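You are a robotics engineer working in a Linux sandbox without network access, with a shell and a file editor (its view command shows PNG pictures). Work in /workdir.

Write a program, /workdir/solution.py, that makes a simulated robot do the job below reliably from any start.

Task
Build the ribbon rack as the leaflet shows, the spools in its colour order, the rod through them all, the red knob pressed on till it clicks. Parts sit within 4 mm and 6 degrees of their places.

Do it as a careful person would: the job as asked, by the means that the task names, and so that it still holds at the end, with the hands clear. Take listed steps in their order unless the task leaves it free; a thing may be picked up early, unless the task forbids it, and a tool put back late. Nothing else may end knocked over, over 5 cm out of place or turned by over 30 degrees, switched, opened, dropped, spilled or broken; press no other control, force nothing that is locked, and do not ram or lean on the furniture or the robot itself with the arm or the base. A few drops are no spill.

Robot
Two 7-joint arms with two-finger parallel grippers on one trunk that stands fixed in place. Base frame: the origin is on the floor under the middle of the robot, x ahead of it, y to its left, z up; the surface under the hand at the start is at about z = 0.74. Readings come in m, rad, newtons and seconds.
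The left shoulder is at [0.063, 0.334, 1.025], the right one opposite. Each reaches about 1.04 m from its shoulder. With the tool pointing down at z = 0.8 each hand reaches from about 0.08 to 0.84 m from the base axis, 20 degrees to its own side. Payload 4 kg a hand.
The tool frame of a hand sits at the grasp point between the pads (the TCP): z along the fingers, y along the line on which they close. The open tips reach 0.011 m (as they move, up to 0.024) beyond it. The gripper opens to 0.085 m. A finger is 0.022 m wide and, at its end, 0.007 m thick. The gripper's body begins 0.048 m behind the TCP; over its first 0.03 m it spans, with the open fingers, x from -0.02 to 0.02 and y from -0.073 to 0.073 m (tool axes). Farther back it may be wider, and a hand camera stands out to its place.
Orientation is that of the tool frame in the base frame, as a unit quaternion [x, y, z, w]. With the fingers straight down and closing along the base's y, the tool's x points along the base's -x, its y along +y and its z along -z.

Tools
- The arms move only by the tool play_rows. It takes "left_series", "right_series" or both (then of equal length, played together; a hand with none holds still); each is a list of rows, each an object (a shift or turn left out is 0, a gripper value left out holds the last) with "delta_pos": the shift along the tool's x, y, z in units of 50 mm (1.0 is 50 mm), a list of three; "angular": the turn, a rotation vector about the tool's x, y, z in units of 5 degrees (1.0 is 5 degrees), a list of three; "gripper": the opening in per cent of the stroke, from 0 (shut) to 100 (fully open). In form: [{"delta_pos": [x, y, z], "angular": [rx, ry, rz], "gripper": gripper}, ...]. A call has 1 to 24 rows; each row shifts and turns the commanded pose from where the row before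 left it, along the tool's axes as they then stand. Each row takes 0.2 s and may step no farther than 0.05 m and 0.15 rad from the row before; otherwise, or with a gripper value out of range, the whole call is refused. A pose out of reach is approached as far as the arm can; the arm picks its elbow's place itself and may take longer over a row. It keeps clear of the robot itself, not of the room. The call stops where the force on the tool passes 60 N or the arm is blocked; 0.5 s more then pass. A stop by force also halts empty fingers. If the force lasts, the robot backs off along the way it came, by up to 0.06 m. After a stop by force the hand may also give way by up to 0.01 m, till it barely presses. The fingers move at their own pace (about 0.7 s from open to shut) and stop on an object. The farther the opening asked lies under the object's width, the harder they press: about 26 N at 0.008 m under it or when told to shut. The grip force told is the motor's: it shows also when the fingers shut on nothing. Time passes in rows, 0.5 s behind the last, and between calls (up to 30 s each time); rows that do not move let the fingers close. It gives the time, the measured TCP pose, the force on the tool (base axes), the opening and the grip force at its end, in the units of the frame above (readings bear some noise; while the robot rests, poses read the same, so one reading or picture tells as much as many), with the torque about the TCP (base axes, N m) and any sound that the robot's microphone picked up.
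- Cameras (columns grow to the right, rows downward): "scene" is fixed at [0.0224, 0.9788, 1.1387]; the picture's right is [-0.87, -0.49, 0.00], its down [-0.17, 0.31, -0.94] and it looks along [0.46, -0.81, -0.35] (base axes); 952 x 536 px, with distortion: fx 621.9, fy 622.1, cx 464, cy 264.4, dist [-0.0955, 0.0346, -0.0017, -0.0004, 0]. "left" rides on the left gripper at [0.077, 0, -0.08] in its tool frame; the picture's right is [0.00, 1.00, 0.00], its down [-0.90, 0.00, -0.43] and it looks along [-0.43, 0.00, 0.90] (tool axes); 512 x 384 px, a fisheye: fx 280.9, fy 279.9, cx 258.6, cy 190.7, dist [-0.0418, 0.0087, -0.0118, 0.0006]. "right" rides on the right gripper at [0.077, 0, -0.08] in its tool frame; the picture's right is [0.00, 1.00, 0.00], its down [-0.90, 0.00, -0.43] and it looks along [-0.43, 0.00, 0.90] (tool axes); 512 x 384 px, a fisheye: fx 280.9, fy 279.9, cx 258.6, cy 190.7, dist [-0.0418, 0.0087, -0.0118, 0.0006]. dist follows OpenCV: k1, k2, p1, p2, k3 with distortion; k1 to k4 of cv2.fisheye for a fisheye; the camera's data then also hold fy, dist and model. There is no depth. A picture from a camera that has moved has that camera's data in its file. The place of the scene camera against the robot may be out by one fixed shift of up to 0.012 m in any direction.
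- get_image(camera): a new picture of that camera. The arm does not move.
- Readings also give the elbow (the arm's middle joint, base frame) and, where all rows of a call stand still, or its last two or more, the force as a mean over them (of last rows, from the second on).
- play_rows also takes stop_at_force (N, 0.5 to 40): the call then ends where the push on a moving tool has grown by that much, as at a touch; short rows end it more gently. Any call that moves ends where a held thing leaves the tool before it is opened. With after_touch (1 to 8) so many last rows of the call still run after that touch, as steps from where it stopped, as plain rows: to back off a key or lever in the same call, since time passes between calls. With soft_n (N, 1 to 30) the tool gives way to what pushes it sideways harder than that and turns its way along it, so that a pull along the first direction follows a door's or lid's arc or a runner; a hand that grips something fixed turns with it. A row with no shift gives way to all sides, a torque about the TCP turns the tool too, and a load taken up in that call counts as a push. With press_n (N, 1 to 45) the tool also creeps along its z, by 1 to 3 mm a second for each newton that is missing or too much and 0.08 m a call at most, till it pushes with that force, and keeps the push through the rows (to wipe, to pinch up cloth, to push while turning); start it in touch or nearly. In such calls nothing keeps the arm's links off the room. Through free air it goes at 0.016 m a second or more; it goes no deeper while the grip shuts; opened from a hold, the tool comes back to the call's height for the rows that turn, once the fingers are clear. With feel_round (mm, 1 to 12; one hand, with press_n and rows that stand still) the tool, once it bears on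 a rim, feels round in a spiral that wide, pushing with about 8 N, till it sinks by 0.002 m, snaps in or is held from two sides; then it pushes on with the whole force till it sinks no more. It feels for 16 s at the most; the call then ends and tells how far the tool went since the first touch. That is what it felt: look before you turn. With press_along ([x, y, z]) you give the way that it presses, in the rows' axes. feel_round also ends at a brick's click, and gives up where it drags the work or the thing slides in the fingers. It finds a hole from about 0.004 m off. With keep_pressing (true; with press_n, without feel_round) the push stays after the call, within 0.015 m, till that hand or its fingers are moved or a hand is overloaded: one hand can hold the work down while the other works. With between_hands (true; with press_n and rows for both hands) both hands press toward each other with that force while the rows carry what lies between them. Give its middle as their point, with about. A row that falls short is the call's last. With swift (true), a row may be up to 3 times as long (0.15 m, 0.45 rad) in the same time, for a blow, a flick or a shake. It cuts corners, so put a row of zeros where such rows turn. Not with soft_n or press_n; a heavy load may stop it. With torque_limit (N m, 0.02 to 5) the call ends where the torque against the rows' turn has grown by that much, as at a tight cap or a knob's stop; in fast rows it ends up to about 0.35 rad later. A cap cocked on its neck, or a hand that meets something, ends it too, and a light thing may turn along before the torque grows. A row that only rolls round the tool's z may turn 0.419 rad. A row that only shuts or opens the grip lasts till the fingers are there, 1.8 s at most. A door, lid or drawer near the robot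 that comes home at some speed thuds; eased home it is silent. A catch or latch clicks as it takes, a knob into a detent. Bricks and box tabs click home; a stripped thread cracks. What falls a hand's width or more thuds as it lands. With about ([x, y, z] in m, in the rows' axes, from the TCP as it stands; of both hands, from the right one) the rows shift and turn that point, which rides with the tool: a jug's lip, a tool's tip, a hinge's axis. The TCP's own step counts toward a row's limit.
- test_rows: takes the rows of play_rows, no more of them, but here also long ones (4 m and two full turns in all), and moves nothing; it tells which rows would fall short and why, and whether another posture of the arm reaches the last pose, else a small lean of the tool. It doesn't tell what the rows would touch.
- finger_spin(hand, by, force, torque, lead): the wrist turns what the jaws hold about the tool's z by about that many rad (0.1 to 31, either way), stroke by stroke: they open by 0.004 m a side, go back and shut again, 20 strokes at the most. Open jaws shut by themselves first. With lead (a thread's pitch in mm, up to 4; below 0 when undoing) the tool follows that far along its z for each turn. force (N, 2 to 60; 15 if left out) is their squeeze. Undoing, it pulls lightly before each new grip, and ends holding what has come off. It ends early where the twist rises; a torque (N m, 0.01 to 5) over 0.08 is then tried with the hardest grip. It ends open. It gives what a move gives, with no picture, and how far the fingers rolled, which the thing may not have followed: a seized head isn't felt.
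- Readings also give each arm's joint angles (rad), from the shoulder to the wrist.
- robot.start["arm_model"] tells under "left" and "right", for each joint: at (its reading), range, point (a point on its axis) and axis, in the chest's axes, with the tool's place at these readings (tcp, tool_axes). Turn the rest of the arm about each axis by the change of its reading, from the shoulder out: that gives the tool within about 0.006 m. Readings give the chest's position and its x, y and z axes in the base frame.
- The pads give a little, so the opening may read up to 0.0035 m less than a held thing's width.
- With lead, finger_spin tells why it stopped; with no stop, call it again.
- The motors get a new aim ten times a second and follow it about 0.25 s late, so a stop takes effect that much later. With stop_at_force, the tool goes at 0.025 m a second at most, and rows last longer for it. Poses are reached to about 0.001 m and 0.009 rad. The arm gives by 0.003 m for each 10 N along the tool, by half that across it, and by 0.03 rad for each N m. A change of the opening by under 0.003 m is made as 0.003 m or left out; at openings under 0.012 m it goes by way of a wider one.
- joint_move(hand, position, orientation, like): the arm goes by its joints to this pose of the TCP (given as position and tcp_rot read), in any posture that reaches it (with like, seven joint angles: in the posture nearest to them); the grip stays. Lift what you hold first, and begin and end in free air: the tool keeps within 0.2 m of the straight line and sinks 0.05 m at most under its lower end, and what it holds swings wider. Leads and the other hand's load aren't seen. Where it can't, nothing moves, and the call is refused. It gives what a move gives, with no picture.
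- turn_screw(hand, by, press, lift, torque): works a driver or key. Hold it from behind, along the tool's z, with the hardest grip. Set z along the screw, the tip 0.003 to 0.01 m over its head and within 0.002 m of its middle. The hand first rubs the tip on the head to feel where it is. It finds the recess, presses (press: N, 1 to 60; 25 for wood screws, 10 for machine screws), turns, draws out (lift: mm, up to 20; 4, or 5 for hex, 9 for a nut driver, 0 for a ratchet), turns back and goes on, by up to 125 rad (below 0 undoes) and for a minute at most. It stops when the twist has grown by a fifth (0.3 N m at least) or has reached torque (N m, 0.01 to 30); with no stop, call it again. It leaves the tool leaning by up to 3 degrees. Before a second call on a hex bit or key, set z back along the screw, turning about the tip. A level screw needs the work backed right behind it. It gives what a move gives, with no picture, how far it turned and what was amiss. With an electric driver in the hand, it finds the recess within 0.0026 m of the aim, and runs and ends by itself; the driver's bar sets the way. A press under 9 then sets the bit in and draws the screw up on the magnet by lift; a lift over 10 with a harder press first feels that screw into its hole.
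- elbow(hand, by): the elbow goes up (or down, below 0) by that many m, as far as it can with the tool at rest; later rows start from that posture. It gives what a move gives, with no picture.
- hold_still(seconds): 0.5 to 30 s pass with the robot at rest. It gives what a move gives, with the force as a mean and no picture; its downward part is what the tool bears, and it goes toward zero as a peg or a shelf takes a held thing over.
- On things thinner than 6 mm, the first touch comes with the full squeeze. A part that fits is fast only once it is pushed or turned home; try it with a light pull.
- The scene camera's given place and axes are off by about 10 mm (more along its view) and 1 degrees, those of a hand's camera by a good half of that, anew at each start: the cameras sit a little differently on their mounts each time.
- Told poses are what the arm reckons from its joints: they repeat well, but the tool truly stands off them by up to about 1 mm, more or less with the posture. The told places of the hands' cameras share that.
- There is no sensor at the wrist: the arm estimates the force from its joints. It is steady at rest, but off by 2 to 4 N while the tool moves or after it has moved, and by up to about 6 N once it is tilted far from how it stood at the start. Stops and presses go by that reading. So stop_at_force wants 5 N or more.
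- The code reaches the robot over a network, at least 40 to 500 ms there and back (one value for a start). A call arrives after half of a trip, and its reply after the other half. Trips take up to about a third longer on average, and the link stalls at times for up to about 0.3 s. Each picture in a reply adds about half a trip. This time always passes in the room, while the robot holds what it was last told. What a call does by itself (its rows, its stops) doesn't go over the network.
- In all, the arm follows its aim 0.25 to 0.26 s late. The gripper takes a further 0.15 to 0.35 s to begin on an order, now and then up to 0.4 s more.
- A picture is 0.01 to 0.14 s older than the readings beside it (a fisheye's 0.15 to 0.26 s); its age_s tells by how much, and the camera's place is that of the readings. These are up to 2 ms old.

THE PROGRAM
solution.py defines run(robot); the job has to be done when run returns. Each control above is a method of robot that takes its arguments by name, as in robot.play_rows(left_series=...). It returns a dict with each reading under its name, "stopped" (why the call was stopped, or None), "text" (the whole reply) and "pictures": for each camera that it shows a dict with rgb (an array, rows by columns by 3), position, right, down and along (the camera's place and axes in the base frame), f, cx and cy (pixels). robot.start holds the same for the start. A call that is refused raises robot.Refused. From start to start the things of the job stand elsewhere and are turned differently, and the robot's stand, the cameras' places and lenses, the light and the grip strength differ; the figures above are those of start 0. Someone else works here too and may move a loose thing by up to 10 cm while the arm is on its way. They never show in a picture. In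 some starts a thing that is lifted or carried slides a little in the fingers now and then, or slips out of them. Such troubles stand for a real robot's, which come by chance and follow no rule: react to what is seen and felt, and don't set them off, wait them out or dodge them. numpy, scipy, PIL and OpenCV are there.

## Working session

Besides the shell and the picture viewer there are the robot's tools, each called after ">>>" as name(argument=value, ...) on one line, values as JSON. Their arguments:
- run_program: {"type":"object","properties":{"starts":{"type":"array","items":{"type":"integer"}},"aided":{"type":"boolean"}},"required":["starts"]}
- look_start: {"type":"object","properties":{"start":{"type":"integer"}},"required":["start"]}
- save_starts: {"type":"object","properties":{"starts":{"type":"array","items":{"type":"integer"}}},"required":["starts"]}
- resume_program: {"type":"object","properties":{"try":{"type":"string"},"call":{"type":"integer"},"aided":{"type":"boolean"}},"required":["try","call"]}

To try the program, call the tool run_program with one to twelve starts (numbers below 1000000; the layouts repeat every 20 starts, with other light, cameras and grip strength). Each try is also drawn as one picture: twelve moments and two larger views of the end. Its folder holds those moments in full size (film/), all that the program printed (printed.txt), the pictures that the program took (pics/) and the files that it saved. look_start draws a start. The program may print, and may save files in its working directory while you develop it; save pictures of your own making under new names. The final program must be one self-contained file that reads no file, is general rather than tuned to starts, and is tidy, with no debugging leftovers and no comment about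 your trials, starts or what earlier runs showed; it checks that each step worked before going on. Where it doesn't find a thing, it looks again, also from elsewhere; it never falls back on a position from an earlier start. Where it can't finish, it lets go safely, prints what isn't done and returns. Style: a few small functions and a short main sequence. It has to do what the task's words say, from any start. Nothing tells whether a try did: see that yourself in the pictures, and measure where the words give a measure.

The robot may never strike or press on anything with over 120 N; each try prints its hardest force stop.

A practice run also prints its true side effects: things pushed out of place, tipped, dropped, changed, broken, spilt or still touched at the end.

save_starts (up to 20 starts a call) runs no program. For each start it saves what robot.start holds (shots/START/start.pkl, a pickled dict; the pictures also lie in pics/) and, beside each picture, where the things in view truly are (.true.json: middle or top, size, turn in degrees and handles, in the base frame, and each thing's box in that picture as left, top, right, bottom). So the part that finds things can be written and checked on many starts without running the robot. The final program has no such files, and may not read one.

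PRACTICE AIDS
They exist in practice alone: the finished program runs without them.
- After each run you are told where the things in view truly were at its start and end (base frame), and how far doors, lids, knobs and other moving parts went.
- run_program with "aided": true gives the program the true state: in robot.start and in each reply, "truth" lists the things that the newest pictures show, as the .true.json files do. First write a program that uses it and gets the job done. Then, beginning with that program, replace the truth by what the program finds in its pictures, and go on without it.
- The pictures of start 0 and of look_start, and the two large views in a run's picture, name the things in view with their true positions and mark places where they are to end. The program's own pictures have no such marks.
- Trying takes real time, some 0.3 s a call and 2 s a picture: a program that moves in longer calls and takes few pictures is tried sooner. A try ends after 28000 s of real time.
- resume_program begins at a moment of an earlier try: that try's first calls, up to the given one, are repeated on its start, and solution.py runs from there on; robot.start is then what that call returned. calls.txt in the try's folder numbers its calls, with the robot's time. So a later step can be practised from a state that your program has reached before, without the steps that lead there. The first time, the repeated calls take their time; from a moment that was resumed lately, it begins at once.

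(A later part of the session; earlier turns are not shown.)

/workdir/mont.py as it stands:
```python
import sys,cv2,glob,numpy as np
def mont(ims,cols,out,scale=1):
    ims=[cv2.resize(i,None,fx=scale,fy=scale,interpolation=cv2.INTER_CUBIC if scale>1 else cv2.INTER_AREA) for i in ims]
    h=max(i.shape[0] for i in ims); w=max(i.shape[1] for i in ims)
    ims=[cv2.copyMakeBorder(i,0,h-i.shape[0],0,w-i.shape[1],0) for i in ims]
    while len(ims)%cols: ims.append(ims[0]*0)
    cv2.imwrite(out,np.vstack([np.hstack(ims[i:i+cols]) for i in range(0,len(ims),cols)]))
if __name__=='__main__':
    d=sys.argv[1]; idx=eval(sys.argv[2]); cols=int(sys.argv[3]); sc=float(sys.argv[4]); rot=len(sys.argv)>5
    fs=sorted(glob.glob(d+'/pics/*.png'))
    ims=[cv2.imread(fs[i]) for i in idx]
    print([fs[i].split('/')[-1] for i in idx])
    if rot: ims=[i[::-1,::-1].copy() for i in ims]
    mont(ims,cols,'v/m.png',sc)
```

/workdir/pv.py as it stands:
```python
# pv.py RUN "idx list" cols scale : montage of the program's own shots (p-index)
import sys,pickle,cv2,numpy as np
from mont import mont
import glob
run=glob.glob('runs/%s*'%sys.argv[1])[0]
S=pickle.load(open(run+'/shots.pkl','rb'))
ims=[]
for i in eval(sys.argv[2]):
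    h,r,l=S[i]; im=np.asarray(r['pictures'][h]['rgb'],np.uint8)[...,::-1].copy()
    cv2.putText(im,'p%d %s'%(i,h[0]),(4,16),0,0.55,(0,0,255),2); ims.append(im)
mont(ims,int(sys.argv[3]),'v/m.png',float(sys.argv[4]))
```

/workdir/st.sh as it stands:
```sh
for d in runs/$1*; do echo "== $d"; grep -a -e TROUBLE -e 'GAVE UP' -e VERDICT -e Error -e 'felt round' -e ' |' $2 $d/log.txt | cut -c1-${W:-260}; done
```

>>> run_program(starts=[8,9,11,12,13,14,15,16,17,18,19], aided=true)

```text
start 8: the program ran to its end; ended at 460 s after 390 calls; force stops 0; side effects: none; picture: runs/012_start8/film.png
truly, at the start (base frame, m): ribbon rack base middle [0.438, 0.07, 0.754], turned -94.0 degrees; rack end middle [0.472, 0.413, 0.784], turned -86.0 degrees; guide bar middle [0.384, 0.357, 0.757], turned -86.0 degrees; rack end middle [0.479, 0.314, 0.784], turned -86.0 degrees; guide bar middle [0.34, 0.354, 0.757], turned -86.0 degrees; pink ribbon spool middle [0.365, -0.188, 0.775], turned 179.0 degrees; orange ribbon spool middle [0.466, -0.129, 0.775], turned 179.0 degrees; yellow ribbon spool middle [0.464, -0.249, 0.775], turned 179.0 degrees; green ribbon spool middle [0.366, -0.128, 0.775], turned 179.0 degrees; blue ribbon spool middle [0.363, -0.308, 0.775], turned 179.0 degrees; purple ribbon spool middle [0.465, -0.189, 0.775], turned 179.0 degrees; spool rod middle [0.292, 0.351, 0.764], turned -100.0 degrees; red end knob middle [0.3, -0.157, 0.765], turned 90.0 degrees; white ribbon spool middle [0.364, -0.248, 0.775], turned 179.0 degrees; ribbon spool board middle [0.394, -0.218, 0.75], turned -91.0 degrees; ribbon rack leaflet middle [0.717, 0.09, 0.873], turned -104.0 degrees
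truly, at the end (base frame, m): ribbon rack base middle [0.438, 0.072, 0.754], turned -94.0 degrees; rack end middle [0.445, 0.167, 0.78], turned -94.0 degrees; guide bar middle [0.487, 0.068, 0.773], turned -94.0 degrees; rack end middle [0.432, -0.024, 0.78], turned -94.0 degrees; guide bar middle [0.39, 0.076, 0.773], turned -94.0 degrees; pink ribbon spool middle [0.444, 0.145, 0.783], turned 176.0 degrees; orange ribbon spool middle [0.442, 0.115, 0.783], turned 176.0 degrees; yellow ribbon spool middle [0.44, 0.087, 0.783], turned 176.0 degrees; green ribbon spool middle [0.438, 0.057, 0.783], turned 176.0 degrees; blue ribbon spool middle [0.436, 0.029, 0.783], turned 176.0 degrees; purple ribbon spool middle [0.434, 0.0, 0.783], turned 176.0 degrees; spool rod middle [0.438, 0.077, 0.783], turned -4.0 degrees; red end knob middle [0.432, -0.075, 0.752], turned -66.0 degrees; white ribbon spool middle [0.364, -0.248, 0.775], turned 179.0 degrees; rack parts board middle [0.404, 0.359, 0.75], turned -86.0 degrees; ribbon spool board middle [0.394, -0.218, 0.75], turned -91.0 degrees

start 9: the program ran to its end; ended at 690 s after 436 calls; force stops 0; side effects: none; picture: runs/012_start9/film.png
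truly, at the start (base frame, m): ribbon rack base middle [0.436, 0.039, 0.754], turned -96.0 degrees; rack end middle [0.465, 0.389, 0.784], turned -89.0 degrees; guide bar middle [0.374, 0.337, 0.757], turned -89.0 degrees; rack end middle [0.467, 0.289, 0.784], turned -89.0 degrees; guide bar middle [0.33, 0.335, 0.757], turned -89.0 degrees; pink ribbon spool middle [0.369, -0.246, 0.775], turned 175.0 degrees; orange ribbon spool middle [0.474, -0.195, 0.775], turned 175.0 degrees; yellow ribbon spool middle [0.464, -0.314, 0.775], turned 175.0 degrees; green ribbon spool middle [0.375, -0.186, 0.775], turned 175.0 degrees; blue ribbon spool middle [0.359, -0.365, 0.775], turned 175.0 degrees; purple ribbon spool middle [0.469, -0.254, 0.775], turned 175.0 degrees; spool rod middle [0.282, 0.334, 0.764], turned -103.0 degrees; red end knob middle [0.306, -0.21, 0.765], turned 85.0 degrees; white ribbon spool middle [0.364, -0.305, 0.775], turned 175.0 degrees; ribbon spool board middle [0.396, -0.278, 0.75], turned -95.0 degrees; ribbon rack leaflet middle [0.706, 0.01, 0.873], turned -84.0 degrees
truly, at the end (base frame, m): ribbon rack base middle [0.437, 0.031, 0.754], turned -96.0 degrees; rack end middle [0.446, 0.126, 0.78], turned -96.0 degrees; guide bar middle [0.485, 0.026, 0.773], turned -95.0 degrees; rack end middle [0.428, -0.064, 0.78], turned -95.0 degrees; guide bar middle [0.388, 0.035, 0.773], turned -95.0 degrees; pink ribbon spool middle [0.445, 0.104, 0.783], turned 174.0 degrees; orange ribbon spool middle [0.442, 0.074, 0.783], turned 174.0 degrees; yellow ribbon spool middle [0.439, 0.046, 0.783], turned 174.0 degrees; green ribbon spool middle [0.437, 0.018, 0.783], turned 174.0 degrees; blue ribbon spool middle [0.434, -0.011, 0.783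], turned 174.0 degrees; purple ribbon spool middle [0.431, -0.04, 0.783], turned 174.0 degrees; spool rod middle [0.437, 0.036, 0.783], turned -5.0 degrees; red end knob middle [0.425, -0.083, 0.783], turned -5.0 degrees; white ribbon spool middle [0.362, -0.305, 0.775], turned -5.0 degrees; ribbon spool board middle [0.396, -0.278, 0.75], turned -95.0 degrees; rack parts board middle [0.394, 0.337, 0.75], turned -89.0 degrees

start 11: the program ran to its end; ended at 571 s after 411 calls; force stops 0; side effects: none; picture: runs/012_start11/film.png
truly, at the start (base frame, m): ribbon rack base middle [0.44, 0.072, 0.754], turned -87.0 degrees; rack end middle [0.482, 0.415, 0.784], turned -91.0 degrees; guide bar middle [0.389, 0.365, 0.757], turned -91.0 degrees; rack end middle [0.481, 0.315, 0.784], turned -91.0 degrees; guide bar middle [0.345, 0.366, 0.757], turned -91.0 degrees; pink ribbon spool middle [0.352, -0.202, 0.775], turned -166.0 degrees; orange ribbon spool middle [0.435, -0.12, 0.775], turned -166.0 degrees; yellow ribbon spool middle [0.463, -0.237, 0.775], turned -166.0 degrees; green ribbon spool middle [0.337, -0.144, 0.775], turned -166.0 degrees; blue ribbon spool middle [0.38, -0.319, 0.775], turned -166.0 degrees; purple ribbon spool middle [0.449, -0.178, 0.775], turned -166.0 degrees; spool rod middle [0.297, 0.366, 0.764], turned -105.0 degrees; red end knob middle [0.281, -0.189, 0.765], turned 104.0 degrees; white ribbon spool middle [0.366, -0.26, 0.775], turned -166.0 degrees; ribbon spool board middle [0.387, -0.224, 0.75], turned -76.0 degrees; ribbon rack leaflet middle [0.733, 0.077, 0.873], turned -85.0 degrees
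truly, at the end (base frame, m): ribbon rack base middle [0.441, 0.072, 0.754], turned -87.0 degrees; rack end middle [0.436, 0.168, 0.78], turned -87.0 degrees; guide bar middle [0.489, 0.074, 0.773], turned -87.0 degrees; rack end middle [0.445, -0.024, 0.78], turned -87.0 degrees; guide bar middle [0.392, 0.069, 0.773], turned -87.0 degrees; pink ribbon spool middle [0.438, 0.145, 0.783], turned -177.0 degrees; orange ribbon spool middle [0.438, 0.115, 0.783], turned 3.0 degrees; yellow ribbon spool middle [0.439, 0.088, 0.783], turned 3.0 degrees; green ribbon spool middle [0.441, 0.058, 0.783], turned 3.0 degrees; blue ribbon spool middle [0.442, 0.028, 0.783], turned 3.0 degrees; purple ribbon spool middle [0.444, 0.001, 0.783], turned 3.0 degrees; spool rod middle [0.441, 0.077, 0.783], turned -177.0 degrees; red end knob middle [0.447, -0.042, 0.783], turned -177.0 degrees; white ribbon spool middle [0.37, -0.26, 0.775], turned -166.0 degrees; rack parts board middle [0.408, 0.365, 0.75], turned -90.0 degrees; ribbon spool board middle [0.391, -0.224, 0.75], turned -76.0 degrees

start 12: the program ran to its end; ended at 229 s after 203 calls; force stops 0; side effects: none; picture: runs/012_start12/film.png
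truly, at the start (base frame, m): ribbon rack base middle [0.472, 0.133, 0.754], turned -80.0 degrees; rack end middle [0.525, 0.48, 0.784], turned -91.0 degrees; guide bar middle [0.432, 0.431, 0.757], turned -91.0 degrees; rack end middle [0.524, 0.38, 0.784], turned -91.0 degrees; guide bar middle [0.388, 0.432, 0.757], turned -91.0 degrees; pink ribbon spool middle [0.402, -0.171, 0.775], turned -166.0 degrees; orange ribbon spool middle [0.484, -0.088, 0.775], turned -166.0 degrees; yellow ribbon spool middle [0.514, -0.205, 0.775], turned -166.0 degrees; green ribbon spool middle [0.387, -0.113, 0.775], turned -166.0 degrees; blue ribbon spool middle [0.431, -0.287, 0.775], turned -166.0 degrees; purple ribbon spool middle [0.499, -0.147, 0.775], turned -166.0 degrees; spool rod middle [0.34, 0.433, 0.764], turned -105.0 degrees; red end knob middle [0.331, -0.158, 0.765], turned 105.0 degrees; white ribbon spool middle [0.417, -0.229, 0.775], turned -166.0 degrees; ribbon spool board middle [0.438, -0.193, 0.75], turned -76.0 degrees; ribbon rack leaflet middle [0.758, 0.115, 0.873], turned -94.0 degrees
truly, at the end (base frame, m): ribbon rack base middle [0.47, 0.134, 0.754], turned -80.0 degrees; rack end middle [0.453, 0.229, 0.78], turned -80.0 degrees; guide bar middle [0.432, 0.431, 0.757], turned -91.0 degrees; rack end middle [0.487, 0.04, 0.78], turned -80.0 degrees; guide bar middle [0.388, 0.432, 0.757], turned -91.0 degrees; pink ribbon spool middle [0.458, 0.206, 0.783], turned -170.0 degrees; orange ribbon spool middle [0.463, 0.178, 0.783], turned -170.0 degrees; yellow ribbon spool middle [0.501, -0.17, 0.769], turned -76.0 degrees; green ribbon spool middle [0.388, -0.113, 0.775], turned -166.0 degrees; blue ribbon spool middle [0.432, -0.287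, 0.775], turned -166.0 degrees; purple ribbon spool middle [0.489, -0.11, 0.764], turned -73.0 degrees; spool rod middle [0.34, 0.433, 0.764], turned -142.0 degrees; red end knob middle [0.331, -0.158, 0.765], turned 39.0 degrees; white ribbon spool middle [0.417, -0.229, 0.775], turned -166.0 degrees; rack parts board middle [0.452, 0.431, 0.75], turned -91.0 degrees; ribbon spool board middle [0.438, -0.193, 0.75], turned -76.0 degrees

start 13: the program ran to its end; ended at 551 s after 451 calls; force stops 0; side effects: none; picture: runs/012_start13/film.png
truly, at the start (base frame, m): ribbon rack base middle [0.541, 0.064, 0.754], turned -99.0 degrees; rack end middle [0.565, 0.444, 0.784], turned -85.0 degrees; guide bar middle [0.478, 0.386, 0.757], turned -85.0 degrees; rack end middle [0.574, 0.345, 0.784], turned -85.0 degrees; guide bar middle [0.434, 0.382, 0.757], turned -85.0 degrees; pink ribbon spool middle [0.466, -0.2, 0.775], turned 159.0 degrees; orange ribbon spool middle [0.581, -0.18, 0.775], turned 159.0 degrees; yellow ribbon spool middle [0.538, -0.292, 0.775], turned 159.0 degrees; green ribbon spool middle [0.488, -0.144, 0.775], turned 159.0 degrees; blue ribbon spool middle [0.424, -0.313, 0.775], turned 159.0 degrees; purple ribbon spool middle [0.56, -0.236, 0.775], turned 159.0 degrees; spool rod middle [0.386, 0.378, 0.764], turned -99.0 degrees; red end knob middle [0.416, -0.149, 0.765], turned 70.0 degrees; white ribbon spool middle [0.445, -0.256, 0.775], turned 159.0 degrees; rack parts board middle [0.498, 0.388, 0.75], turned -85.0 degrees; ribbon spool board middle [0.483, -0.239, 0.75], turned -111.0 degrees
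truly, at the end (base frame, m): ribbon rack base middle [0.541, 0.065, 0.754], turned -100.0 degrees; rack end middle [0.558, 0.159, 0.78], turned -100.0 degrees; guide bar middle [0.589, 0.057, 0.773], turned -100.0 degrees; rack end middle [0.525, -0.029, 0.78], turned -100.0 degrees; guide bar middle [0.493, 0.074, 0.773], turned -100.0 degrees; pink ribbon spool middle [0.554, 0.138, 0.783], turned 170.0 degrees; orange ribbon spool middle [0.548, 0.108, 0.783], turned 170.0 degrees; yellow ribbon spool middle [0.543, 0.08, 0.783], turned -10.0 degrees; green ribbon spool middle [0.54, 0.051, 0.783], turned 170.0 degrees; blue ribbon spool middle [0.534, 0.022, 0.783], turned 170.0 degrees; purple ribbon spool middle [0.53, -0.005, 0.783], turned 170.0 degrees; spool rod middle [0.542, 0.071, 0.783], turned -10.0 degrees; red end knob middle [0.521, -0.046, 0.783], turned -10.0 degrees; white ribbon spool middle [0.443, -0.256, 0.775], turned -21.0 degrees; ribbon spool board middle [0.482, -0.238, 0.75], turned -111.0 degrees; rack parts board middle [0.498, 0.388, 0.75], turned -85.0 degrees

start 14: the program ran to its end; ended at 562 s after 396 calls; force stops 0; side effects: none; picture: runs/012_start14/film.png
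truly, at the start (base frame, m): ribbon rack base middle [0.445, 0.062, 0.754], turned -93.0 degrees; rack end middle [0.469, 0.437, 0.784], turned -79.0 degrees; guide bar middle [0.389, 0.371, 0.757], turned -79.0 degrees; rack end middle [0.488, 0.339, 0.784], turned -79.0 degrees; guide bar middle [0.345, 0.362, 0.757], turned -79.0 degrees; pink ribbon spool middle [0.38, -0.2, 0.775], turned 167.0 degrees; orange ribbon spool middle [0.491, -0.164, 0.775], turned 167.0 degrees; yellow ribbon spool middle [0.465, -0.281, 0.775], turned 167.0 degrees; green ribbon spool middle [0.394, -0.142, 0.775], turned 167.0 degrees; blue ribbon spool middle [0.354, -0.317, 0.775], turned 167.0 degrees; purple ribbon spool middle [0.478, -0.222, 0.775], turned 167.0 degrees; spool rod middle [0.298, 0.353, 0.764], turned -93.0 degrees; red end knob middle [0.323, -0.156, 0.765], turned 78.0 degrees; white ribbon spool middle [0.367, -0.259, 0.775], turned 167.0 degrees; ribbon spool board middle [0.402, -0.236, 0.75], turned -103.0 degrees; ribbon rack leaflet middle [0.708, 0.074, 0.873], turned -91.0 degrees
truly, at the end (base frame, m): ribbon rack base middle [0.445, 0.061, 0.754], turned -93.0 degrees; rack end middle [0.45, 0.157, 0.78], turned -93.0 degrees; guide bar middle [0.493, 0.058, 0.773], turned -93.0 degrees; rack end middle [0.44, -0.035, 0.78], turned -93.0 degrees; guide bar middle [0.396, 0.063, 0.773], turned -93.0 degrees; pink ribbon spool middle [0.449, 0.134, 0.783], turned 177.0 degrees; orange ribbon spool middle [0.448, 0.105, 0.783], turned 177.0 degrees; yellow ribbon spool middle [0.446, 0.075, 0.783], turned 177.0 degrees; green ribbon spool middle [0.445, 0.047, 0.783], turned 177.0 degrees; blue ribbon spool middle [0.443, 0.019, 0.783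], turned 177.0 degrees; purple ribbon spool middle [0.442, -0.011, 0.783], turned 177.0 degrees; spool rod middle [0.444, 0.066, 0.783], turned -3.0 degrees; red end knob middle [0.438, -0.053, 0.783], turned -3.0 degrees; white ribbon spool middle [0.365, -0.258, 0.775], turned -13.0 degrees; rack parts board middle [0.409, 0.374, 0.75], turned -79.0 degrees; ribbon spool board middle [0.402, -0.236, 0.75], turned -103.0 degrees

start 15: the program ran to its end; ended at 331 s after 271 calls; force stops 0; side effects: none; picture: runs/012_start15/film.png
truly, at the start (base frame, m): ribbon rack base middle [0.425, 0.107, 0.754], turned -95.0 degrees; rack end middle [0.473, 0.467, 0.784], turned -88.0 degrees; guide bar middle [0.383, 0.414, 0.757], turned -88.0 degrees; rack end middle [0.477, 0.367, 0.784], turned -88.0 degrees; guide bar middle [0.339, 0.413, 0.757], turned -88.0 degrees; pink ribbon spool middle [0.355, -0.148, 0.775], turned 165.0 degrees; orange ribbon spool middle [0.468, -0.117, 0.775], turned 165.0 degrees; yellow ribbon spool middle [0.436, -0.233, 0.775], turned 165.0 degrees; green ribbon spool middle [0.371, -0.091, 0.775], turned 165.0 degrees; blue ribbon spool middle [0.324, -0.264, 0.775], turned 165.0 degrees; purple ribbon spool middle [0.452, -0.175, 0.775], turned 165.0 degrees; spool rod middle [0.291, 0.411, 0.764], turned -102.0 degrees; red end knob middle [0.3, -0.102, 0.765], turned 75.0 degrees; white ribbon spool middle [0.34, -0.206, 0.775], turned 165.0 degrees; ribbon spool board middle [0.376, -0.185, 0.75], turned -105.0 degrees; ribbon rack leaflet middle [0.697, 0.129, 0.873], turned -81.0 degrees
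truly, at the end (base frame, m): ribbon rack base middle [0.425, 0.108, 0.754], turned -94.0 degrees; rack end middle [0.432, 0.204, 0.78], turned -95.0 degrees; guide bar middle [0.381, 0.414, 0.757], turned -88.0 degrees; rack end middle [0.417, 0.012, 0.78], turned -94.0 degrees; guide bar middle [0.338, 0.413, 0.757], turned -88.0 degrees; pink ribbon spool middle [0.431, 0.181, 0.783], turned 176.0 degrees; orange ribbon spool middle [0.429, 0.151, 0.783], turned 175.0 degrees; yellow ribbon spool middle [0.427, 0.123, 0.783], turned 175.0 degrees; green ribbon spool middle [0.424, 0.093, 0.783], turned 175.0 degrees; blue ribbon spool middle [0.422, 0.064, 0.783], turned 175.0 degrees; purple ribbon spool middle [0.42, 0.036, 0.783], turned 175.0 degrees; spool rod middle [0.29, 0.411, 0.764], turned -178.0 degrees; red end knob middle [0.3, -0.102, 0.765], turned 75.0 degrees; white ribbon spool middle [0.34, -0.206, 0.775], turned 165.0 degrees; rack parts board middle [0.401, 0.414, 0.75], turned -88.0 degrees; ribbon spool board middle [0.376, -0.185, 0.75], turned -105.0 degrees

start 16: the program ran to its end; ended at 569 s after 439 calls; force stops 0; side effects: rack rod is still touched; picture: runs/012_start16/film.png
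truly, at the start (base frame, m): ribbon rack base middle [0.488, 0.011, 0.754], turned -87.0 degrees; rack end middle [0.498, 0.409, 0.784], turned -67.0 degrees; guide bar middle [0.433, 0.327, 0.757], turned -67.0 degrees; rack end middle [0.537, 0.317, 0.784], turned -67.0 degrees; guide bar middle [0.393, 0.31, 0.757], turned -67.0 degrees; pink ribbon spool middle [0.39, -0.277, 0.775], turned -160.0 degrees; orange ribbon spool middle [0.463, -0.186, 0.775], turned -160.0 degrees; yellow ribbon spool middle [0.505, -0.299, 0.775], turned -160.0 degrees; green ribbon spool middle [0.37, -0.221, 0.775], turned -160.0 degrees; blue ribbon spool middle [0.432, -0.39, 0.775], turned -160.0 degrees; purple ribbon spool middle [0.484, -0.243, 0.775], turned -160.0 degrees; spool rod middle [0.348, 0.291, 0.764], turned -81.0 degrees; red end knob middle [0.318, -0.272, 0.765], turned 111.0 degrees; white ribbon spool middle [0.411, -0.334, 0.775], turned -160.0 degrees; ribbon spool board middle [0.428, -0.295, 0.75], turned -70.0 degrees; ribbon rack leaflet middle [0.757, 0.018, 0.873], turned -91.0 degrees
truly, at the end (base frame, m): ribbon rack base middle [0.487, 0.011, 0.754], turned -86.0 degrees; rack end middle [0.48, 0.107, 0.78], turned -86.0 degrees; guide bar middle [0.535, 0.015, 0.773], turned -86.0 degrees; rack end middle [0.493, -0.084, 0.78], turned -86.0 degrees; guide bar middle [0.438, 0.008, 0.773], turned -86.0 degrees; pink ribbon spool middle [0.483, 0.083, 0.783], turned -176.0 degrees; orange ribbon spool middle [0.485, 0.054, 0.783], turned -177.0 degrees; yellow ribbon spool middle [0.486, 0.025, 0.783], turned -178.0 degrees; green ribbon spool middle [0.488, -0.003, 0.783], turned -177.0 degrees; blue ribbon spool middle [0.489,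 -0.032, 0.783], turned -177.0 degrees; purple ribbon spool middle [0.492, -0.06, 0.783], turned -176.0 degrees; spool rod middle [0.384, 0.294, 0.979], turned 14.0 degrees; red end knob middle [0.319, -0.272, 0.765], turned 103.0 degrees; white ribbon spool middle [0.412, -0.333, 0.775], turned -160.0 degrees; rack parts board middle [0.445, 0.33, 0.75], turned -69.0 degrees; ribbon spool board middle [0.429, -0.295, 0.75], turned -70.0 degrees

start 17: the program ran to its end; ended at 594 s after 418 calls; force stops 0; side effects: none; picture: runs/012_start17/film.png
truly, at the start (base frame, m): ribbon rack base middle [0.541, 0.056, 0.754], turned -78.0 degrees; rack end middle [0.574, 0.407, 0.784], turned -97.0 degrees; guide bar middle [0.476, 0.369, 0.757], turned -97.0 degrees; rack end middle [0.561, 0.308, 0.784], turned -97.0 degrees; guide bar middle [0.432, 0.375, 0.757], turned -97.0 degrees; pink ribbon spool middle [0.444, -0.216, 0.775], turned -178.0 degrees; orange ribbon spool middle [0.542, -0.152, 0.775], turned -178.0 degrees; yellow ribbon spool middle [0.547, -0.272, 0.775], turned -178.0 degrees; green ribbon spool middle [0.442, -0.156, 0.775], turned -178.0 degrees; blue ribbon spool middle [0.449, -0.336, 0.775], turned -178.0 degrees; purple ribbon spool middle [0.544, -0.212, 0.775], turned -178.0 degrees; spool rod middle [0.385, 0.381, 0.764], turned -112.0 degrees; red end knob middle [0.377, -0.189, 0.765], turned 93.0 degrees; white ribbon spool middle [0.447, -0.276, 0.775], turned -178.0 degrees; ribbon spool board middle [0.475, -0.245, 0.75], turned -88.0 degrees; rack parts board middle [0.496, 0.367, 0.75], turned -97.0 degrees
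truly, at the end (base frame, m): ribbon rack base middle [0.541, 0.057, 0.754], turned -78.0 degrees; rack end middle [0.521, 0.15, 0.78], turned -78.0 degrees; guide bar middle [0.589, 0.067, 0.773], turned -78.0 degrees; rack end middle [0.561, -0.037, 0.78], turned -78.0 degrees; guide bar middle [0.493, 0.046, 0.773], turned -78.0 degrees; pink ribbon spool middle [0.527, 0.129, 0.783], turned -168.0 degrees; orange ribbon spool middle [0.533, 0.099, 0.783], turned -168.0 degrees; yellow ribbon spool middle [0.538, 0.071, 0.783], turned 12.0 degrees; green ribbon spool middle [0.545, 0.043, 0.783], turned -168.0 degrees; blue ribbon spool middle [0.551, 0.015, 0.783], turned -168.0 degrees; purple ribbon spool middle [0.557, -0.013, 0.783], turned -168.0 degrees; spool rod middle [0.539, 0.061, 0.783], turned 12.0 degrees; red end knob middle [0.564, -0.055, 0.783], turned 12.0 degrees; white ribbon spool middle [0.446, -0.276, 0.775], turned 2.0 degrees; ribbon spool board middle [0.475, -0.245, 0.75], turned -88.0 degrees; rack parts board middle [0.497, 0.367, 0.75], turned -98.0 degrees

start 18: the program ran to its end; ended at 570 s after 442 calls; force stops 0; side effects: none; picture: runs/012_start18/film.png
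truly, at the start (base frame, m): ribbon rack base middle [0.487, 0.024, 0.754], turned -80.0 degrees; rack end middle [0.511, 0.37, 0.784], turned -85.0 degrees; guide bar middle [0.423, 0.313, 0.757], turned -85.0 degrees; rack end middle [0.519, 0.27, 0.784], turned -85.0 degrees; guide bar middle [0.379, 0.309, 0.757], turned -85.0 degrees; pink ribbon spool middle [0.4, -0.244, 0.775], turned -168.0 degrees; orange ribbon spool middle [0.486, -0.165, 0.775], turned -168.0 degrees; yellow ribbon spool middle [0.511, -0.283, 0.775], turned -168.0 degrees; green ribbon spool middle [0.388, -0.185, 0.775], turned -168.0 degrees; blue ribbon spool middle [0.425, -0.362, 0.775], turned -168.0 degrees; purple ribbon spool middle [0.498, -0.224, 0.775], turned -168.0 degrees; spool rod middle [0.332, 0.305, 0.764], turned -100.0 degrees; red end knob middle [0.33, -0.228, 0.765], turned 102.0 degrees; white ribbon spool middle [0.413, -0.303, 0.775], turned -168.0 degrees; ribbon spool board middle [0.435, -0.268, 0.75], turned -78.0 degrees; ribbon rack leaflet middle [0.781, 0.027, 0.873], turned -96.0 degrees
truly, at the end (base frame, m): ribbon rack base middle [0.489, 0.022, 0.754], turned -80.0 degrees; rack end middle [0.473, 0.116, 0.78], turned -80.0 degrees; guide bar middle [0.537, 0.03, 0.773], turned -80.0 degrees; rack end middle [0.505, -0.073, 0.78], turned -80.0 degrees; guide bar middle [0.441, 0.013, 0.773], turned -80.0 degrees; pink ribbon spool middle [0.477, 0.094, 0.783], turned -170.0 degrees; orange ribbon spool middle [0.482, 0.064, 0.783], turned -170.0 degrees; yellow ribbon spool middle [0.486, 0.036, 0.783], turned -169.0 degrees; green ribbon spool middle [0.492, 0.008, 0.783], turned -170.0 degrees; blue ribbon spool middle [0.497, -0.021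, 0.783], turned -170.0 degrees; purple ribbon spool middle [0.5, -0.051, 0.783], turned 10.0 degrees; spool rod middle [0.487, 0.026, 0.783], turned 10.0 degrees; red end knob middle [0.508, -0.091, 0.783], turned 10.0 degrees; white ribbon spool middle [0.411, -0.303, 0.775], turned 12.0 degrees; rack parts board middle [0.444, 0.314, 0.75], turned -85.0 degrees; ribbon spool board middle [0.436, -0.268, 0.75], turned -78.0 degrees

start 19: the program ran to its end; ended at 492 s after 432 calls; force stops 0; side effects: none; picture: runs/012_start19/film.png
truly, at the start (base frame, m): ribbon rack base middle [0.532, 0.071, 0.754], turned -99.0 degrees; rack end middle [0.583, 0.404, 0.784], turned -98.0 degrees; guide bar middle [0.485, 0.368, 0.757], turned -98.0 degrees; rack end middle [0.569, 0.305, 0.784], turned -98.0 degrees; guide bar middle [0.441, 0.374, 0.757], turned -98.0 degrees; pink ribbon spool middle [0.463, -0.199, 0.775], turned 174.0 degrees; orange ribbon spool middle [0.568, -0.15, 0.775], turned 174.0 degrees; yellow ribbon spool middle [0.556, -0.269, 0.775], turned 174.0 degrees; green ribbon spool middle [0.469, -0.14, 0.775], turned 174.0 degrees; blue ribbon spool middle [0.451, -0.319, 0.775], turned 174.0 degrees; purple ribbon spool middle [0.562, -0.209, 0.775], turned 174.0 degrees; spool rod middle [0.394, 0.38, 0.764], turned -112.0 degrees; red end knob middle [0.4, -0.163, 0.765], turned 85.0 degrees; white ribbon spool middle [0.457, -0.259, 0.775], turned 174.0 degrees; ribbon spool board middle [0.489, -0.232, 0.75], turned -96.0 degrees; rack parts board middle [0.505, 0.365, 0.75], turned -98.0 degrees
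truly, at the end (base frame, m): ribbon rack base middle [0.534, 0.071, 0.754], turned -99.0 degrees; rack end middle [0.549, 0.166, 0.78], turned -99.0 degrees; guide bar middle [0.582, 0.063, 0.773], turned -99.0 degrees; rack end middle [0.518, -0.024, 0.78], turned -99.0 degrees; guide bar middle [0.486, 0.079, 0.773], turned -99.0 degrees; pink ribbon spool middle [0.546, 0.142, 0.783], turned 170.0 degrees; orange ribbon spool middle [0.541, 0.115, 0.783], turned -9.0 degrees; yellow ribbon spool middle [0.537, 0.086, 0.783], turned 171.0 degrees; green ribbon spool middle [0.532, 0.058, 0.783], turned 171.0 degrees; blue ribbon spool middle [0.527, 0.029, 0.783], turned 170.0 degrees; purple ribbon spool middle [0.522, 0.0, 0.783], turned 170.0 degrees; spool rod middle [0.534, 0.076, 0.783], turned -9.0 degrees; red end knob middle [0.514, -0.041, 0.783], turned -9.0 degrees; white ribbon spool middle [0.459, -0.26, 0.775], turned 174.0 degrees; rack parts board middle [0.506, 0.363, 0.75], turned -98.0 degrees; ribbon spool board middle [0.491, -0.233, 0.75], turned -96.0 degrees
```

```bash
cd /workdir; W=330 sh st.sh 012
```

```text
== runs/012_start11
#411 p79 VERDICT 570.50 ['snap391'] rac:0.1 gui:1.1 rac:1.0 gui:0.4 pin:1.1 ora:1.0 yel:2.0 gre:1.0 blu:1.5 pur:1.7 spo:0.7 red:0.6 |
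== runs/012_start12
#138 p28 TROUBLE pink spool it did not go in |pink spool [458, 207, 798] y-140.0 t89
#140 p29 |pink spool [458, 207, 871] y-141.0 t89
#192 p37 TROUBLE yellow spool it slipped out of the fingers |yellow spoo [501, -170, 769] y-76.0 t24; purple spoo [489, -110, 764] y-73.0 t14
#197 p39 |yellow spoo [501, -170, 769] y-76.0 t24; purple spoo [489, -110, 764] y-73.0 t14
#197 p39 TROUBLE yellow spool it was not found |yellow spoo [501, -170, 769] y-76.0 t24; purple spoo [489, -110, 764] y-73.0 t14
#199 p41 |yellow spoo [501, -170, 769] y-76.0 t24; purple spoo [489, -110, 764] y-73.0 t14
#199 p41 TROUBLE yellow spool it was not found |yellow spoo [501, -170, 769] y-76.0 t24; purple spoo [489, -110, 764] y-73.0 t14
#201 p43 |yellow spoo [501, -170, 769] y-76.0 t24; purple spoo [489, -110, 764] y-73.0 t14
#201 p43 GAVE UP yellow spool
#203 p45 VERDICT 227.00 [] rac:0.6 gui:301.5 rac:0.6 gui:308.8 pin:1.0 ora:1.4 yel:320.4 gre:247.7 blu:381.0 pur:173.8 spo:322.3 red:240.2 |yellow spoo [501, -170, 769] y-76.0 t24; purple spoo [489, -110, 764] y-73.0 t14
== runs/012_start13
#107 p24 felt round [2.16 1.52 1.42 0.14 -1.05 0.02]
#142 p30 TROUBLE orange spool it is not where it was |
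#147 p32 |
#331 p61 TROUBLE near bar it did not go in |guide bar [493, 72, 778] y-100.0 t3
#333 p62 |guide bar [492, 72, 860] y-100.0 t2
#451 p85 VERDICT 550.90 ['snap429'] rac:0.6 gui:0.6 rac:0.9 gui:0.6 pin:1.7 ora:0.8 yel:1.0 gre:1.6 blu:0.8 pur:2.2 spo:1.7 red:1.8 |
== runs/012_start14
#396 p79 VERDICT 561.80 ['snap377'] rac:0.1 gui:1.0 rac:0.1 gui:0.6 pin:0.8 ora:1.0 yel:0.7 gre:1.0 blu:1.5 pur:1.0 spo:1.4 red:1.2 |
== runs/012_start15
#264 p51 TROUBLE far bar it slipped out of the fingers |
#265 p51 GAVE UP stopped in row 1 (left hand): the held thing left the tool; the commanded pose is now the measured one
#271 p53 VERDICT 330.80 [] rac:0.4 gui:303.0 rac:1.3 gui:304.4 pin:1.3 ora:1.2 yel:1.2 gre:0.7 blu:0.8 pur:0.6 spo:328.3 red:152.3 |
== runs/012_start16
#118 p27 TROUBLE pink spool the right hand did not get where it should |guide bar [427, 323, 757] y-69.0 t0; guide bar [386, 307, 757] y-69.0 t0; pink spool [479, 86, 856] y174.0 t90; spool rod [341, 289, 764] y-158.0 t90; rack parts  [445, 330, 750] y-69.0 t0
#120 p28 |guide bar [427, 323, 757] y-69.0 t0; guide bar [386, 307, 757] y-69.0 t0; pink spool [479, 86, 873] y175.0 t90; spool rod [341, 289, 764] y-158.0 t90; rack parts  [445, 330, 750] y-69.0 t0
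#356 p74 TROUBLE rod it does not go through |spool rod [472, 248, 783] y-169.0 t89; rack parts  [445, 330, 750] y-69.0 t0
#358 p75 |spool rod [472, 247, 870] y-171.0 t90; rack parts  [445, 330, 750] y-69.0 t0
#394 p87 TROUBLE rod it does not go through |spool rod [472, 248, 784] y-174.0 t90; rack parts  [445, 330, 750] y-69.0 t0
#396 p88 |spool rod [472, 249, 869] y-175.0 t90; rack parts  [445, 330, 750] y-69.0 t0
#431 p100 TROUBLE rod it does not go through |spool rod [470, 246, 784] y-169.0 t89; rack parts  [445, 330, 750] y-69.0 t0
#433 p101 |spool rod [470, 245, 869] y-169.0 t89; rack parts  [445, 330, 750] y-69.0 t0
#433 p101 GAVE UP rod
#439 p103 VERDICT 568.50 [] rac:0.4 gui:1.1 rac:1.0 gui:0.4 pin:1.2 ora:1.2 yel:0.7 gre:0.7 blu:1.2 pur:1.4 spo:355.4 red:244.5 |spool rod [384, 294, 979] y14.0 t110; rack parts  [445, 330, 750] y-69.0 t0
== runs/012_start17
#70 p18 felt round [-0.94 0.68 0.34 -0.17 -0.58 0.22]
#418 p79 VERDICT 593.30 ['snap397'] rac:0.9 gui:0.2 rac:0.1 gui:0.8 pin:1.6 ora:1.3 yel:0.5 gre:1.1 blu:1.2 pur:1.4 spo:1.2 red:0.9 |
== runs/012_start18
#355 p73 TROUBLE rod it does not go through |spool rod [451, 261, 782] y2.0 t90
#357 p74 |spool rod [449, 261, 869] y1.0 t90
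#442 p92 VERDICT 569.90 ['snap422'] rac:0.9 gui:0.6 rac:0.8 gui:0.6 pin:1.0 ora:1.1 yel:0.7 gre:0.7 blu:0.7 pur:2.3 spo:1.4 red:1.0 |
== runs/012_start19
#285 p53 TROUBLE far bar it did not go in |guide bar [582, 63, 783] y-99.0 t0
#287 p54 |guide bar [582, 64, 859] y-99.0 t0
#432 p82 VERDICT 491.70 ['snap411'] rac:0.2 gui:0.5 rac:1.0 gui:0.5 pin:1.0 ora:1.2 yel:1.1 gre:1.4 blu:1.1 pur:1.0 spo:1.0 red:2.4 |
== runs/012_start8
#69 p18 felt round [-1.07 0.32 1.5 -0.06 -0.28 0.19]
#382 p76 TROUBLE knob it slipped out of the fingers |red end kno [429, -81, 758] y-32.0 t86
#383 p76 GAVE UP stopped in row 1 (right hand): the held thing left the tool; the commanded pose is now the measured one
#390 p78 VERDICT 460.30 [] rac:0.8 gui:0.6 rac:0.7 gui:1.1 pin:1.3 ora:1.2 yel:1.2 gre:1.2 blu:1.2 pur:1.2 spo:0.8 red:45.5 |red end kno [432, -75, 752] y-66.0 t0
== runs/012_start9
#198 p40 TROUBLE green spool it did not go in |green spool [435, 27, 798] y-175.0 t90
#200 p41 |green spool [435, 27, 874] y-166.0 t89
#436 p81 VERDICT 689.00 ['snap415'] rac:1.1 gui:0.7 rac:1.1 gui:1.2 pin:1.1 ora:0.7 yel:0.9 gre:2.1 blu:2.1 pur:2.0 spo:0.9 red:0.5 |rack base [437, 31, 754] y-96.0 t0
```

```bash
cd /workdir && t() { sed -n "$2p" runs/$1/trace.txt | sed 's/; the commanded.*//' | cut -c1-200; echo; }; t 012_start12 187,193; t 012_start15 259,265; t 012_start8 360,383; t 012_start16 110,119; grep -a -e knob runs/012_start8/log.txt | cut -c1-220 | tail -6
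```

```text
187 t214.3 r [513.7 -203.5 824.7] [0.618, 0.786, 0.002, 0.0] F[0.5, -1.1, 1.0] w0.0724  
188 t216.7 r [514.3 -204.6 781.9] [0.617, 0.787, 0.002, 0.0] F[0.3, -0.9, 0.8] w0.0724 {'stop_at_force': 7.0} 
189 t218.4 r [514.3 -204.6 782] [0.617, 0.787, 0.002, 0.0] F[0.2, -0.7, 1.1] w0.0576  
190 t219.6 r [513.7 -204.5 802] [0.618, 0.786, 0.002, 0.0] F[0.1, -1.0, 0.0] w0.0576  
191 t220.7 r [514.3 -205 860.9] [0.617, 0.787, 0.002, 0.0] F[-0.3, 0.0, -1.1] w0.0576  
192 t222.0 r [504.4 -133 860.9] [0.623, 0.782, 0.0, 0.001] F[0.0, -1.6, 0.7] w0.0196  ['stopped in row 4 (right hand): the held thing left the tool
193 t222.8 r [504.1 -132.5 880.2] [0.622, 0.783, 0.001, 0.002] F[-0.1, -1.1, -0.6] w0.0  

259 t313.7 l [382.5 429.8 820] [0.698, 0.716, -0.004, -0.003] F[-3.1, 0.3, 1.1] w0.0267  
260 t315.3 l [382.6 429.8 820.1] [0.698, 0.716, -0.004, -0.003] F[-3.1, 0.5, 0.4] w0.0267  
261 t316.1 l [382.4 429.6 820] [0.698, 0.716, -0.004, -0.003] F[-3.3, 0.5, 0.4] w0.0267  
262 t318.4 l [381.3 429.3 778] [0.698, 0.716, -0.005, -0.004] F[-1.8, -1.6, -1.1] w0.0267 {'stop_at_force': 7.0} 
263 t319.8 l [381.7 429.4 778.3] [0.697, 0.717, -0.004, -0.002] F[-0.3, -1.3, -0.2] w0.0051  
264 t321.4 l [381.7 429.3 797.7] [0.698, 0.716, -0.003, -0.002] F[-0.7, -1.2, -1.9] w0.0  ['stopped in row 3 (left hand): the held thing left the tool
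265 t322.0 l [381.5 429.2 811.1] [0.698, 0.716, -0.003, -0.001] F[-1.5, -2.0, -1.6] w0.0  ['stopped in row 1 (left hand): the held thing left the tool

360 t423.7 l [451.3 254.1 796.7] [0.721, 0.673, -0.121, 0.118] F[0.2, 1.4, 1.3] w0.0255 {'stop_at_force': 7.0} 
361 picture p71 right
362 t426.7 l [449.2 230.3 797.5] [0.721, 0.673, -0.121, 0.118] F[1.1, 1.4, 2.5] w0.0255 {'stop_at_force': 7.0} 
363 picture p72 right
364 t429.5 l [448.4 209 796.7] [0.721, 0.672, -0.122, 0.117] F[-0.1, 0.7, 3.9] w0.0255 {'stop_at_force': 7.0} 
365 picture p73 right
366 t431.7 l [447.4 195.2 796.5] [0.721, 0.672, -0.122, 0.117] F[-0.5, 1.6, 3.3] w0.0255 {'stop_at_force': 7.0} 
367 picture p74 right
368 t435.1 r [296.4 -158.5 865] [0.761, 0.647, 0.036, -0.03] F[0.2, 0.0, -0.9] w0.0853  
369 picture p75 right
370 t436.7 r [298.5 -162.4 829.1] [0.726, 0.686, 0.031, -0.036] F[0.6, 0.5, -0.6] w0.04  
371 picture p76 right
372 t437.6 r [297.6 -162.6 825.6] [0.726, 0.686, 0.031, -0.035] F[0.9, -0.2, -0.2] w0.04  
373 t438.3 r [297.8 -162.4 825.8] [0.726, 0.686, 0.031, -0.035] F[1.0, -0.1, -0.2] w0.04  
374 t439.1 r [298.9 -162.3 825.8] [0.726, 0.686, 0.031, -0.036] F[1.2, -1.0, 0.1] w0.04  
375 t439.9 r [298.8 -163.5 826] [0.726, 0.686, 0.031, -0.036] F[0.7, 0.3, -0.4] w0.04  
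376 t440.6 r [297.8 -162.7 825.9] [0.726, 0.686, 0.031, -0.035] F[0.3, -1.0, -0.5] w0.04  
377 t441.4 r [297.8 -162.6 825.9] [0.726, 0.686, 0.031, -0.035] F[0.4, -0.8, -0.7] w0.04  
378 t443.7 r [298.5 -162.6 784.1] [0.726, 0.686, 0.031, -0.036] F[-0.9, -0.8, -1.4] w0.04 {'stop_at_force': 7.0} 
379 t444.9 r [298.9 -162.9 785.1] [0.726, 0.686, 0.031, -0.032] F[-0.7, -0.4, 1.1] w0.0261  
380 t446.1 r [299.3 -162.2 804.7] [0.726, 0.686, 0.031, -0.031] F[-0.5, -0.9, -1.9] w0.0261  
381 t447.2 r [299.1 -162.3 847.7] [0.726, 0.686, 0.032, -0.031] F[1.5, -0.1, -1.6] w0.0261  
382 t449.2 r [428.3 -81 845.7] [0.732, 0.68, 0.032, -0.031] F[0.3, -1.4, -1.0] w0.0197  
383 t449.7 r [428.5 -81.1 848] [0.732, 0.68, 0.033, -0.031] F[0.5, -0.4, -1.4] w0.0  ['stopped in row 1 (right hand): the held thing left the tool

110 t139.0 r [390.6 -277.4 824.1] [0.572, 0.82, 0.002, -0.001] F[0.3, 1.0, 1.8] w0.072  
111 t139.8 r [389.6 -277.7 824.1] [0.572, 0.82, 0.003, 0.0] F[0.7, 0.9, 1.5] w0.0724  
112 t142.2 r [390.1 -277.7 781.7] [0.572, 0.82, 0.002, -0.001] F[0.7, -0.6, 0.9] w0.072 {'stop_at_force': 7.0} 
113 t144.2 r [390.1 -277.7 782.1] [0.572, 0.82, 0.003, 0.0] F[0.6, -0.7, 0.8] w0.0576  
114 t145.4 r [389.8 -277.4 801.8] [0.572, 0.82, 0.003, 0.0] F[0.7, -0.2, -1.0] w0.0576  
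115 t146.2 l [478.8 107.6 899.7] [1.0, 0.025, 0.008, 0.0] F[-0.2, 0.0, -1.0] w0.0176  
116 t148.0 l [490.1 303 1030.8] [1.0, 0.0, 0.002, 0.002] F[0.2, -0.5, -1.1] w0.0851  
117 t149.3 r [390.1 -277.8 861.1] [0.572, 0.82, 0.003, 0.0] F[1.2, -1.1, 0.5] w0.0576  
118 t153.3 r [479.1 85.3 862.5] [0.686, 0.728, 0.003, -0.002] F[0.0, -0.7, 0.0] w0.0576  
119 t154.1 r [478.9 84.8 879.8] [0.686, 0.728, 0.002, -0.001] F[-0.1, -1.7, 0.8] w0.0576  

#16 p6 survey knob 0.80 0.66 <299.2 -154.0 765.0 h-8.86>{red end k [300, -157, 765] y90.0 t90}
#369 p75 pick knob 0.84 [0.07 -3.98 6.27] <298.6 -158.0 765.0 h-2.59>{red end k [300, -157, 765] y89.0 t90}
#371 p76 pick knob 0.94 [-0.21 -0.13 1.49] <298.4 -158.1 765.0 h-1.11>{red end k [300, -157, 765] y89.0 t90}
#382 p76 TROUBLE knob it slipped out of the fingers |red end kno [429, -81, 758] y-32.0 t86
```

```bash
cd /workdir && python pv.py 012_start12 "[37,38,39]" 3 1.2
```

```text
(no output)
```

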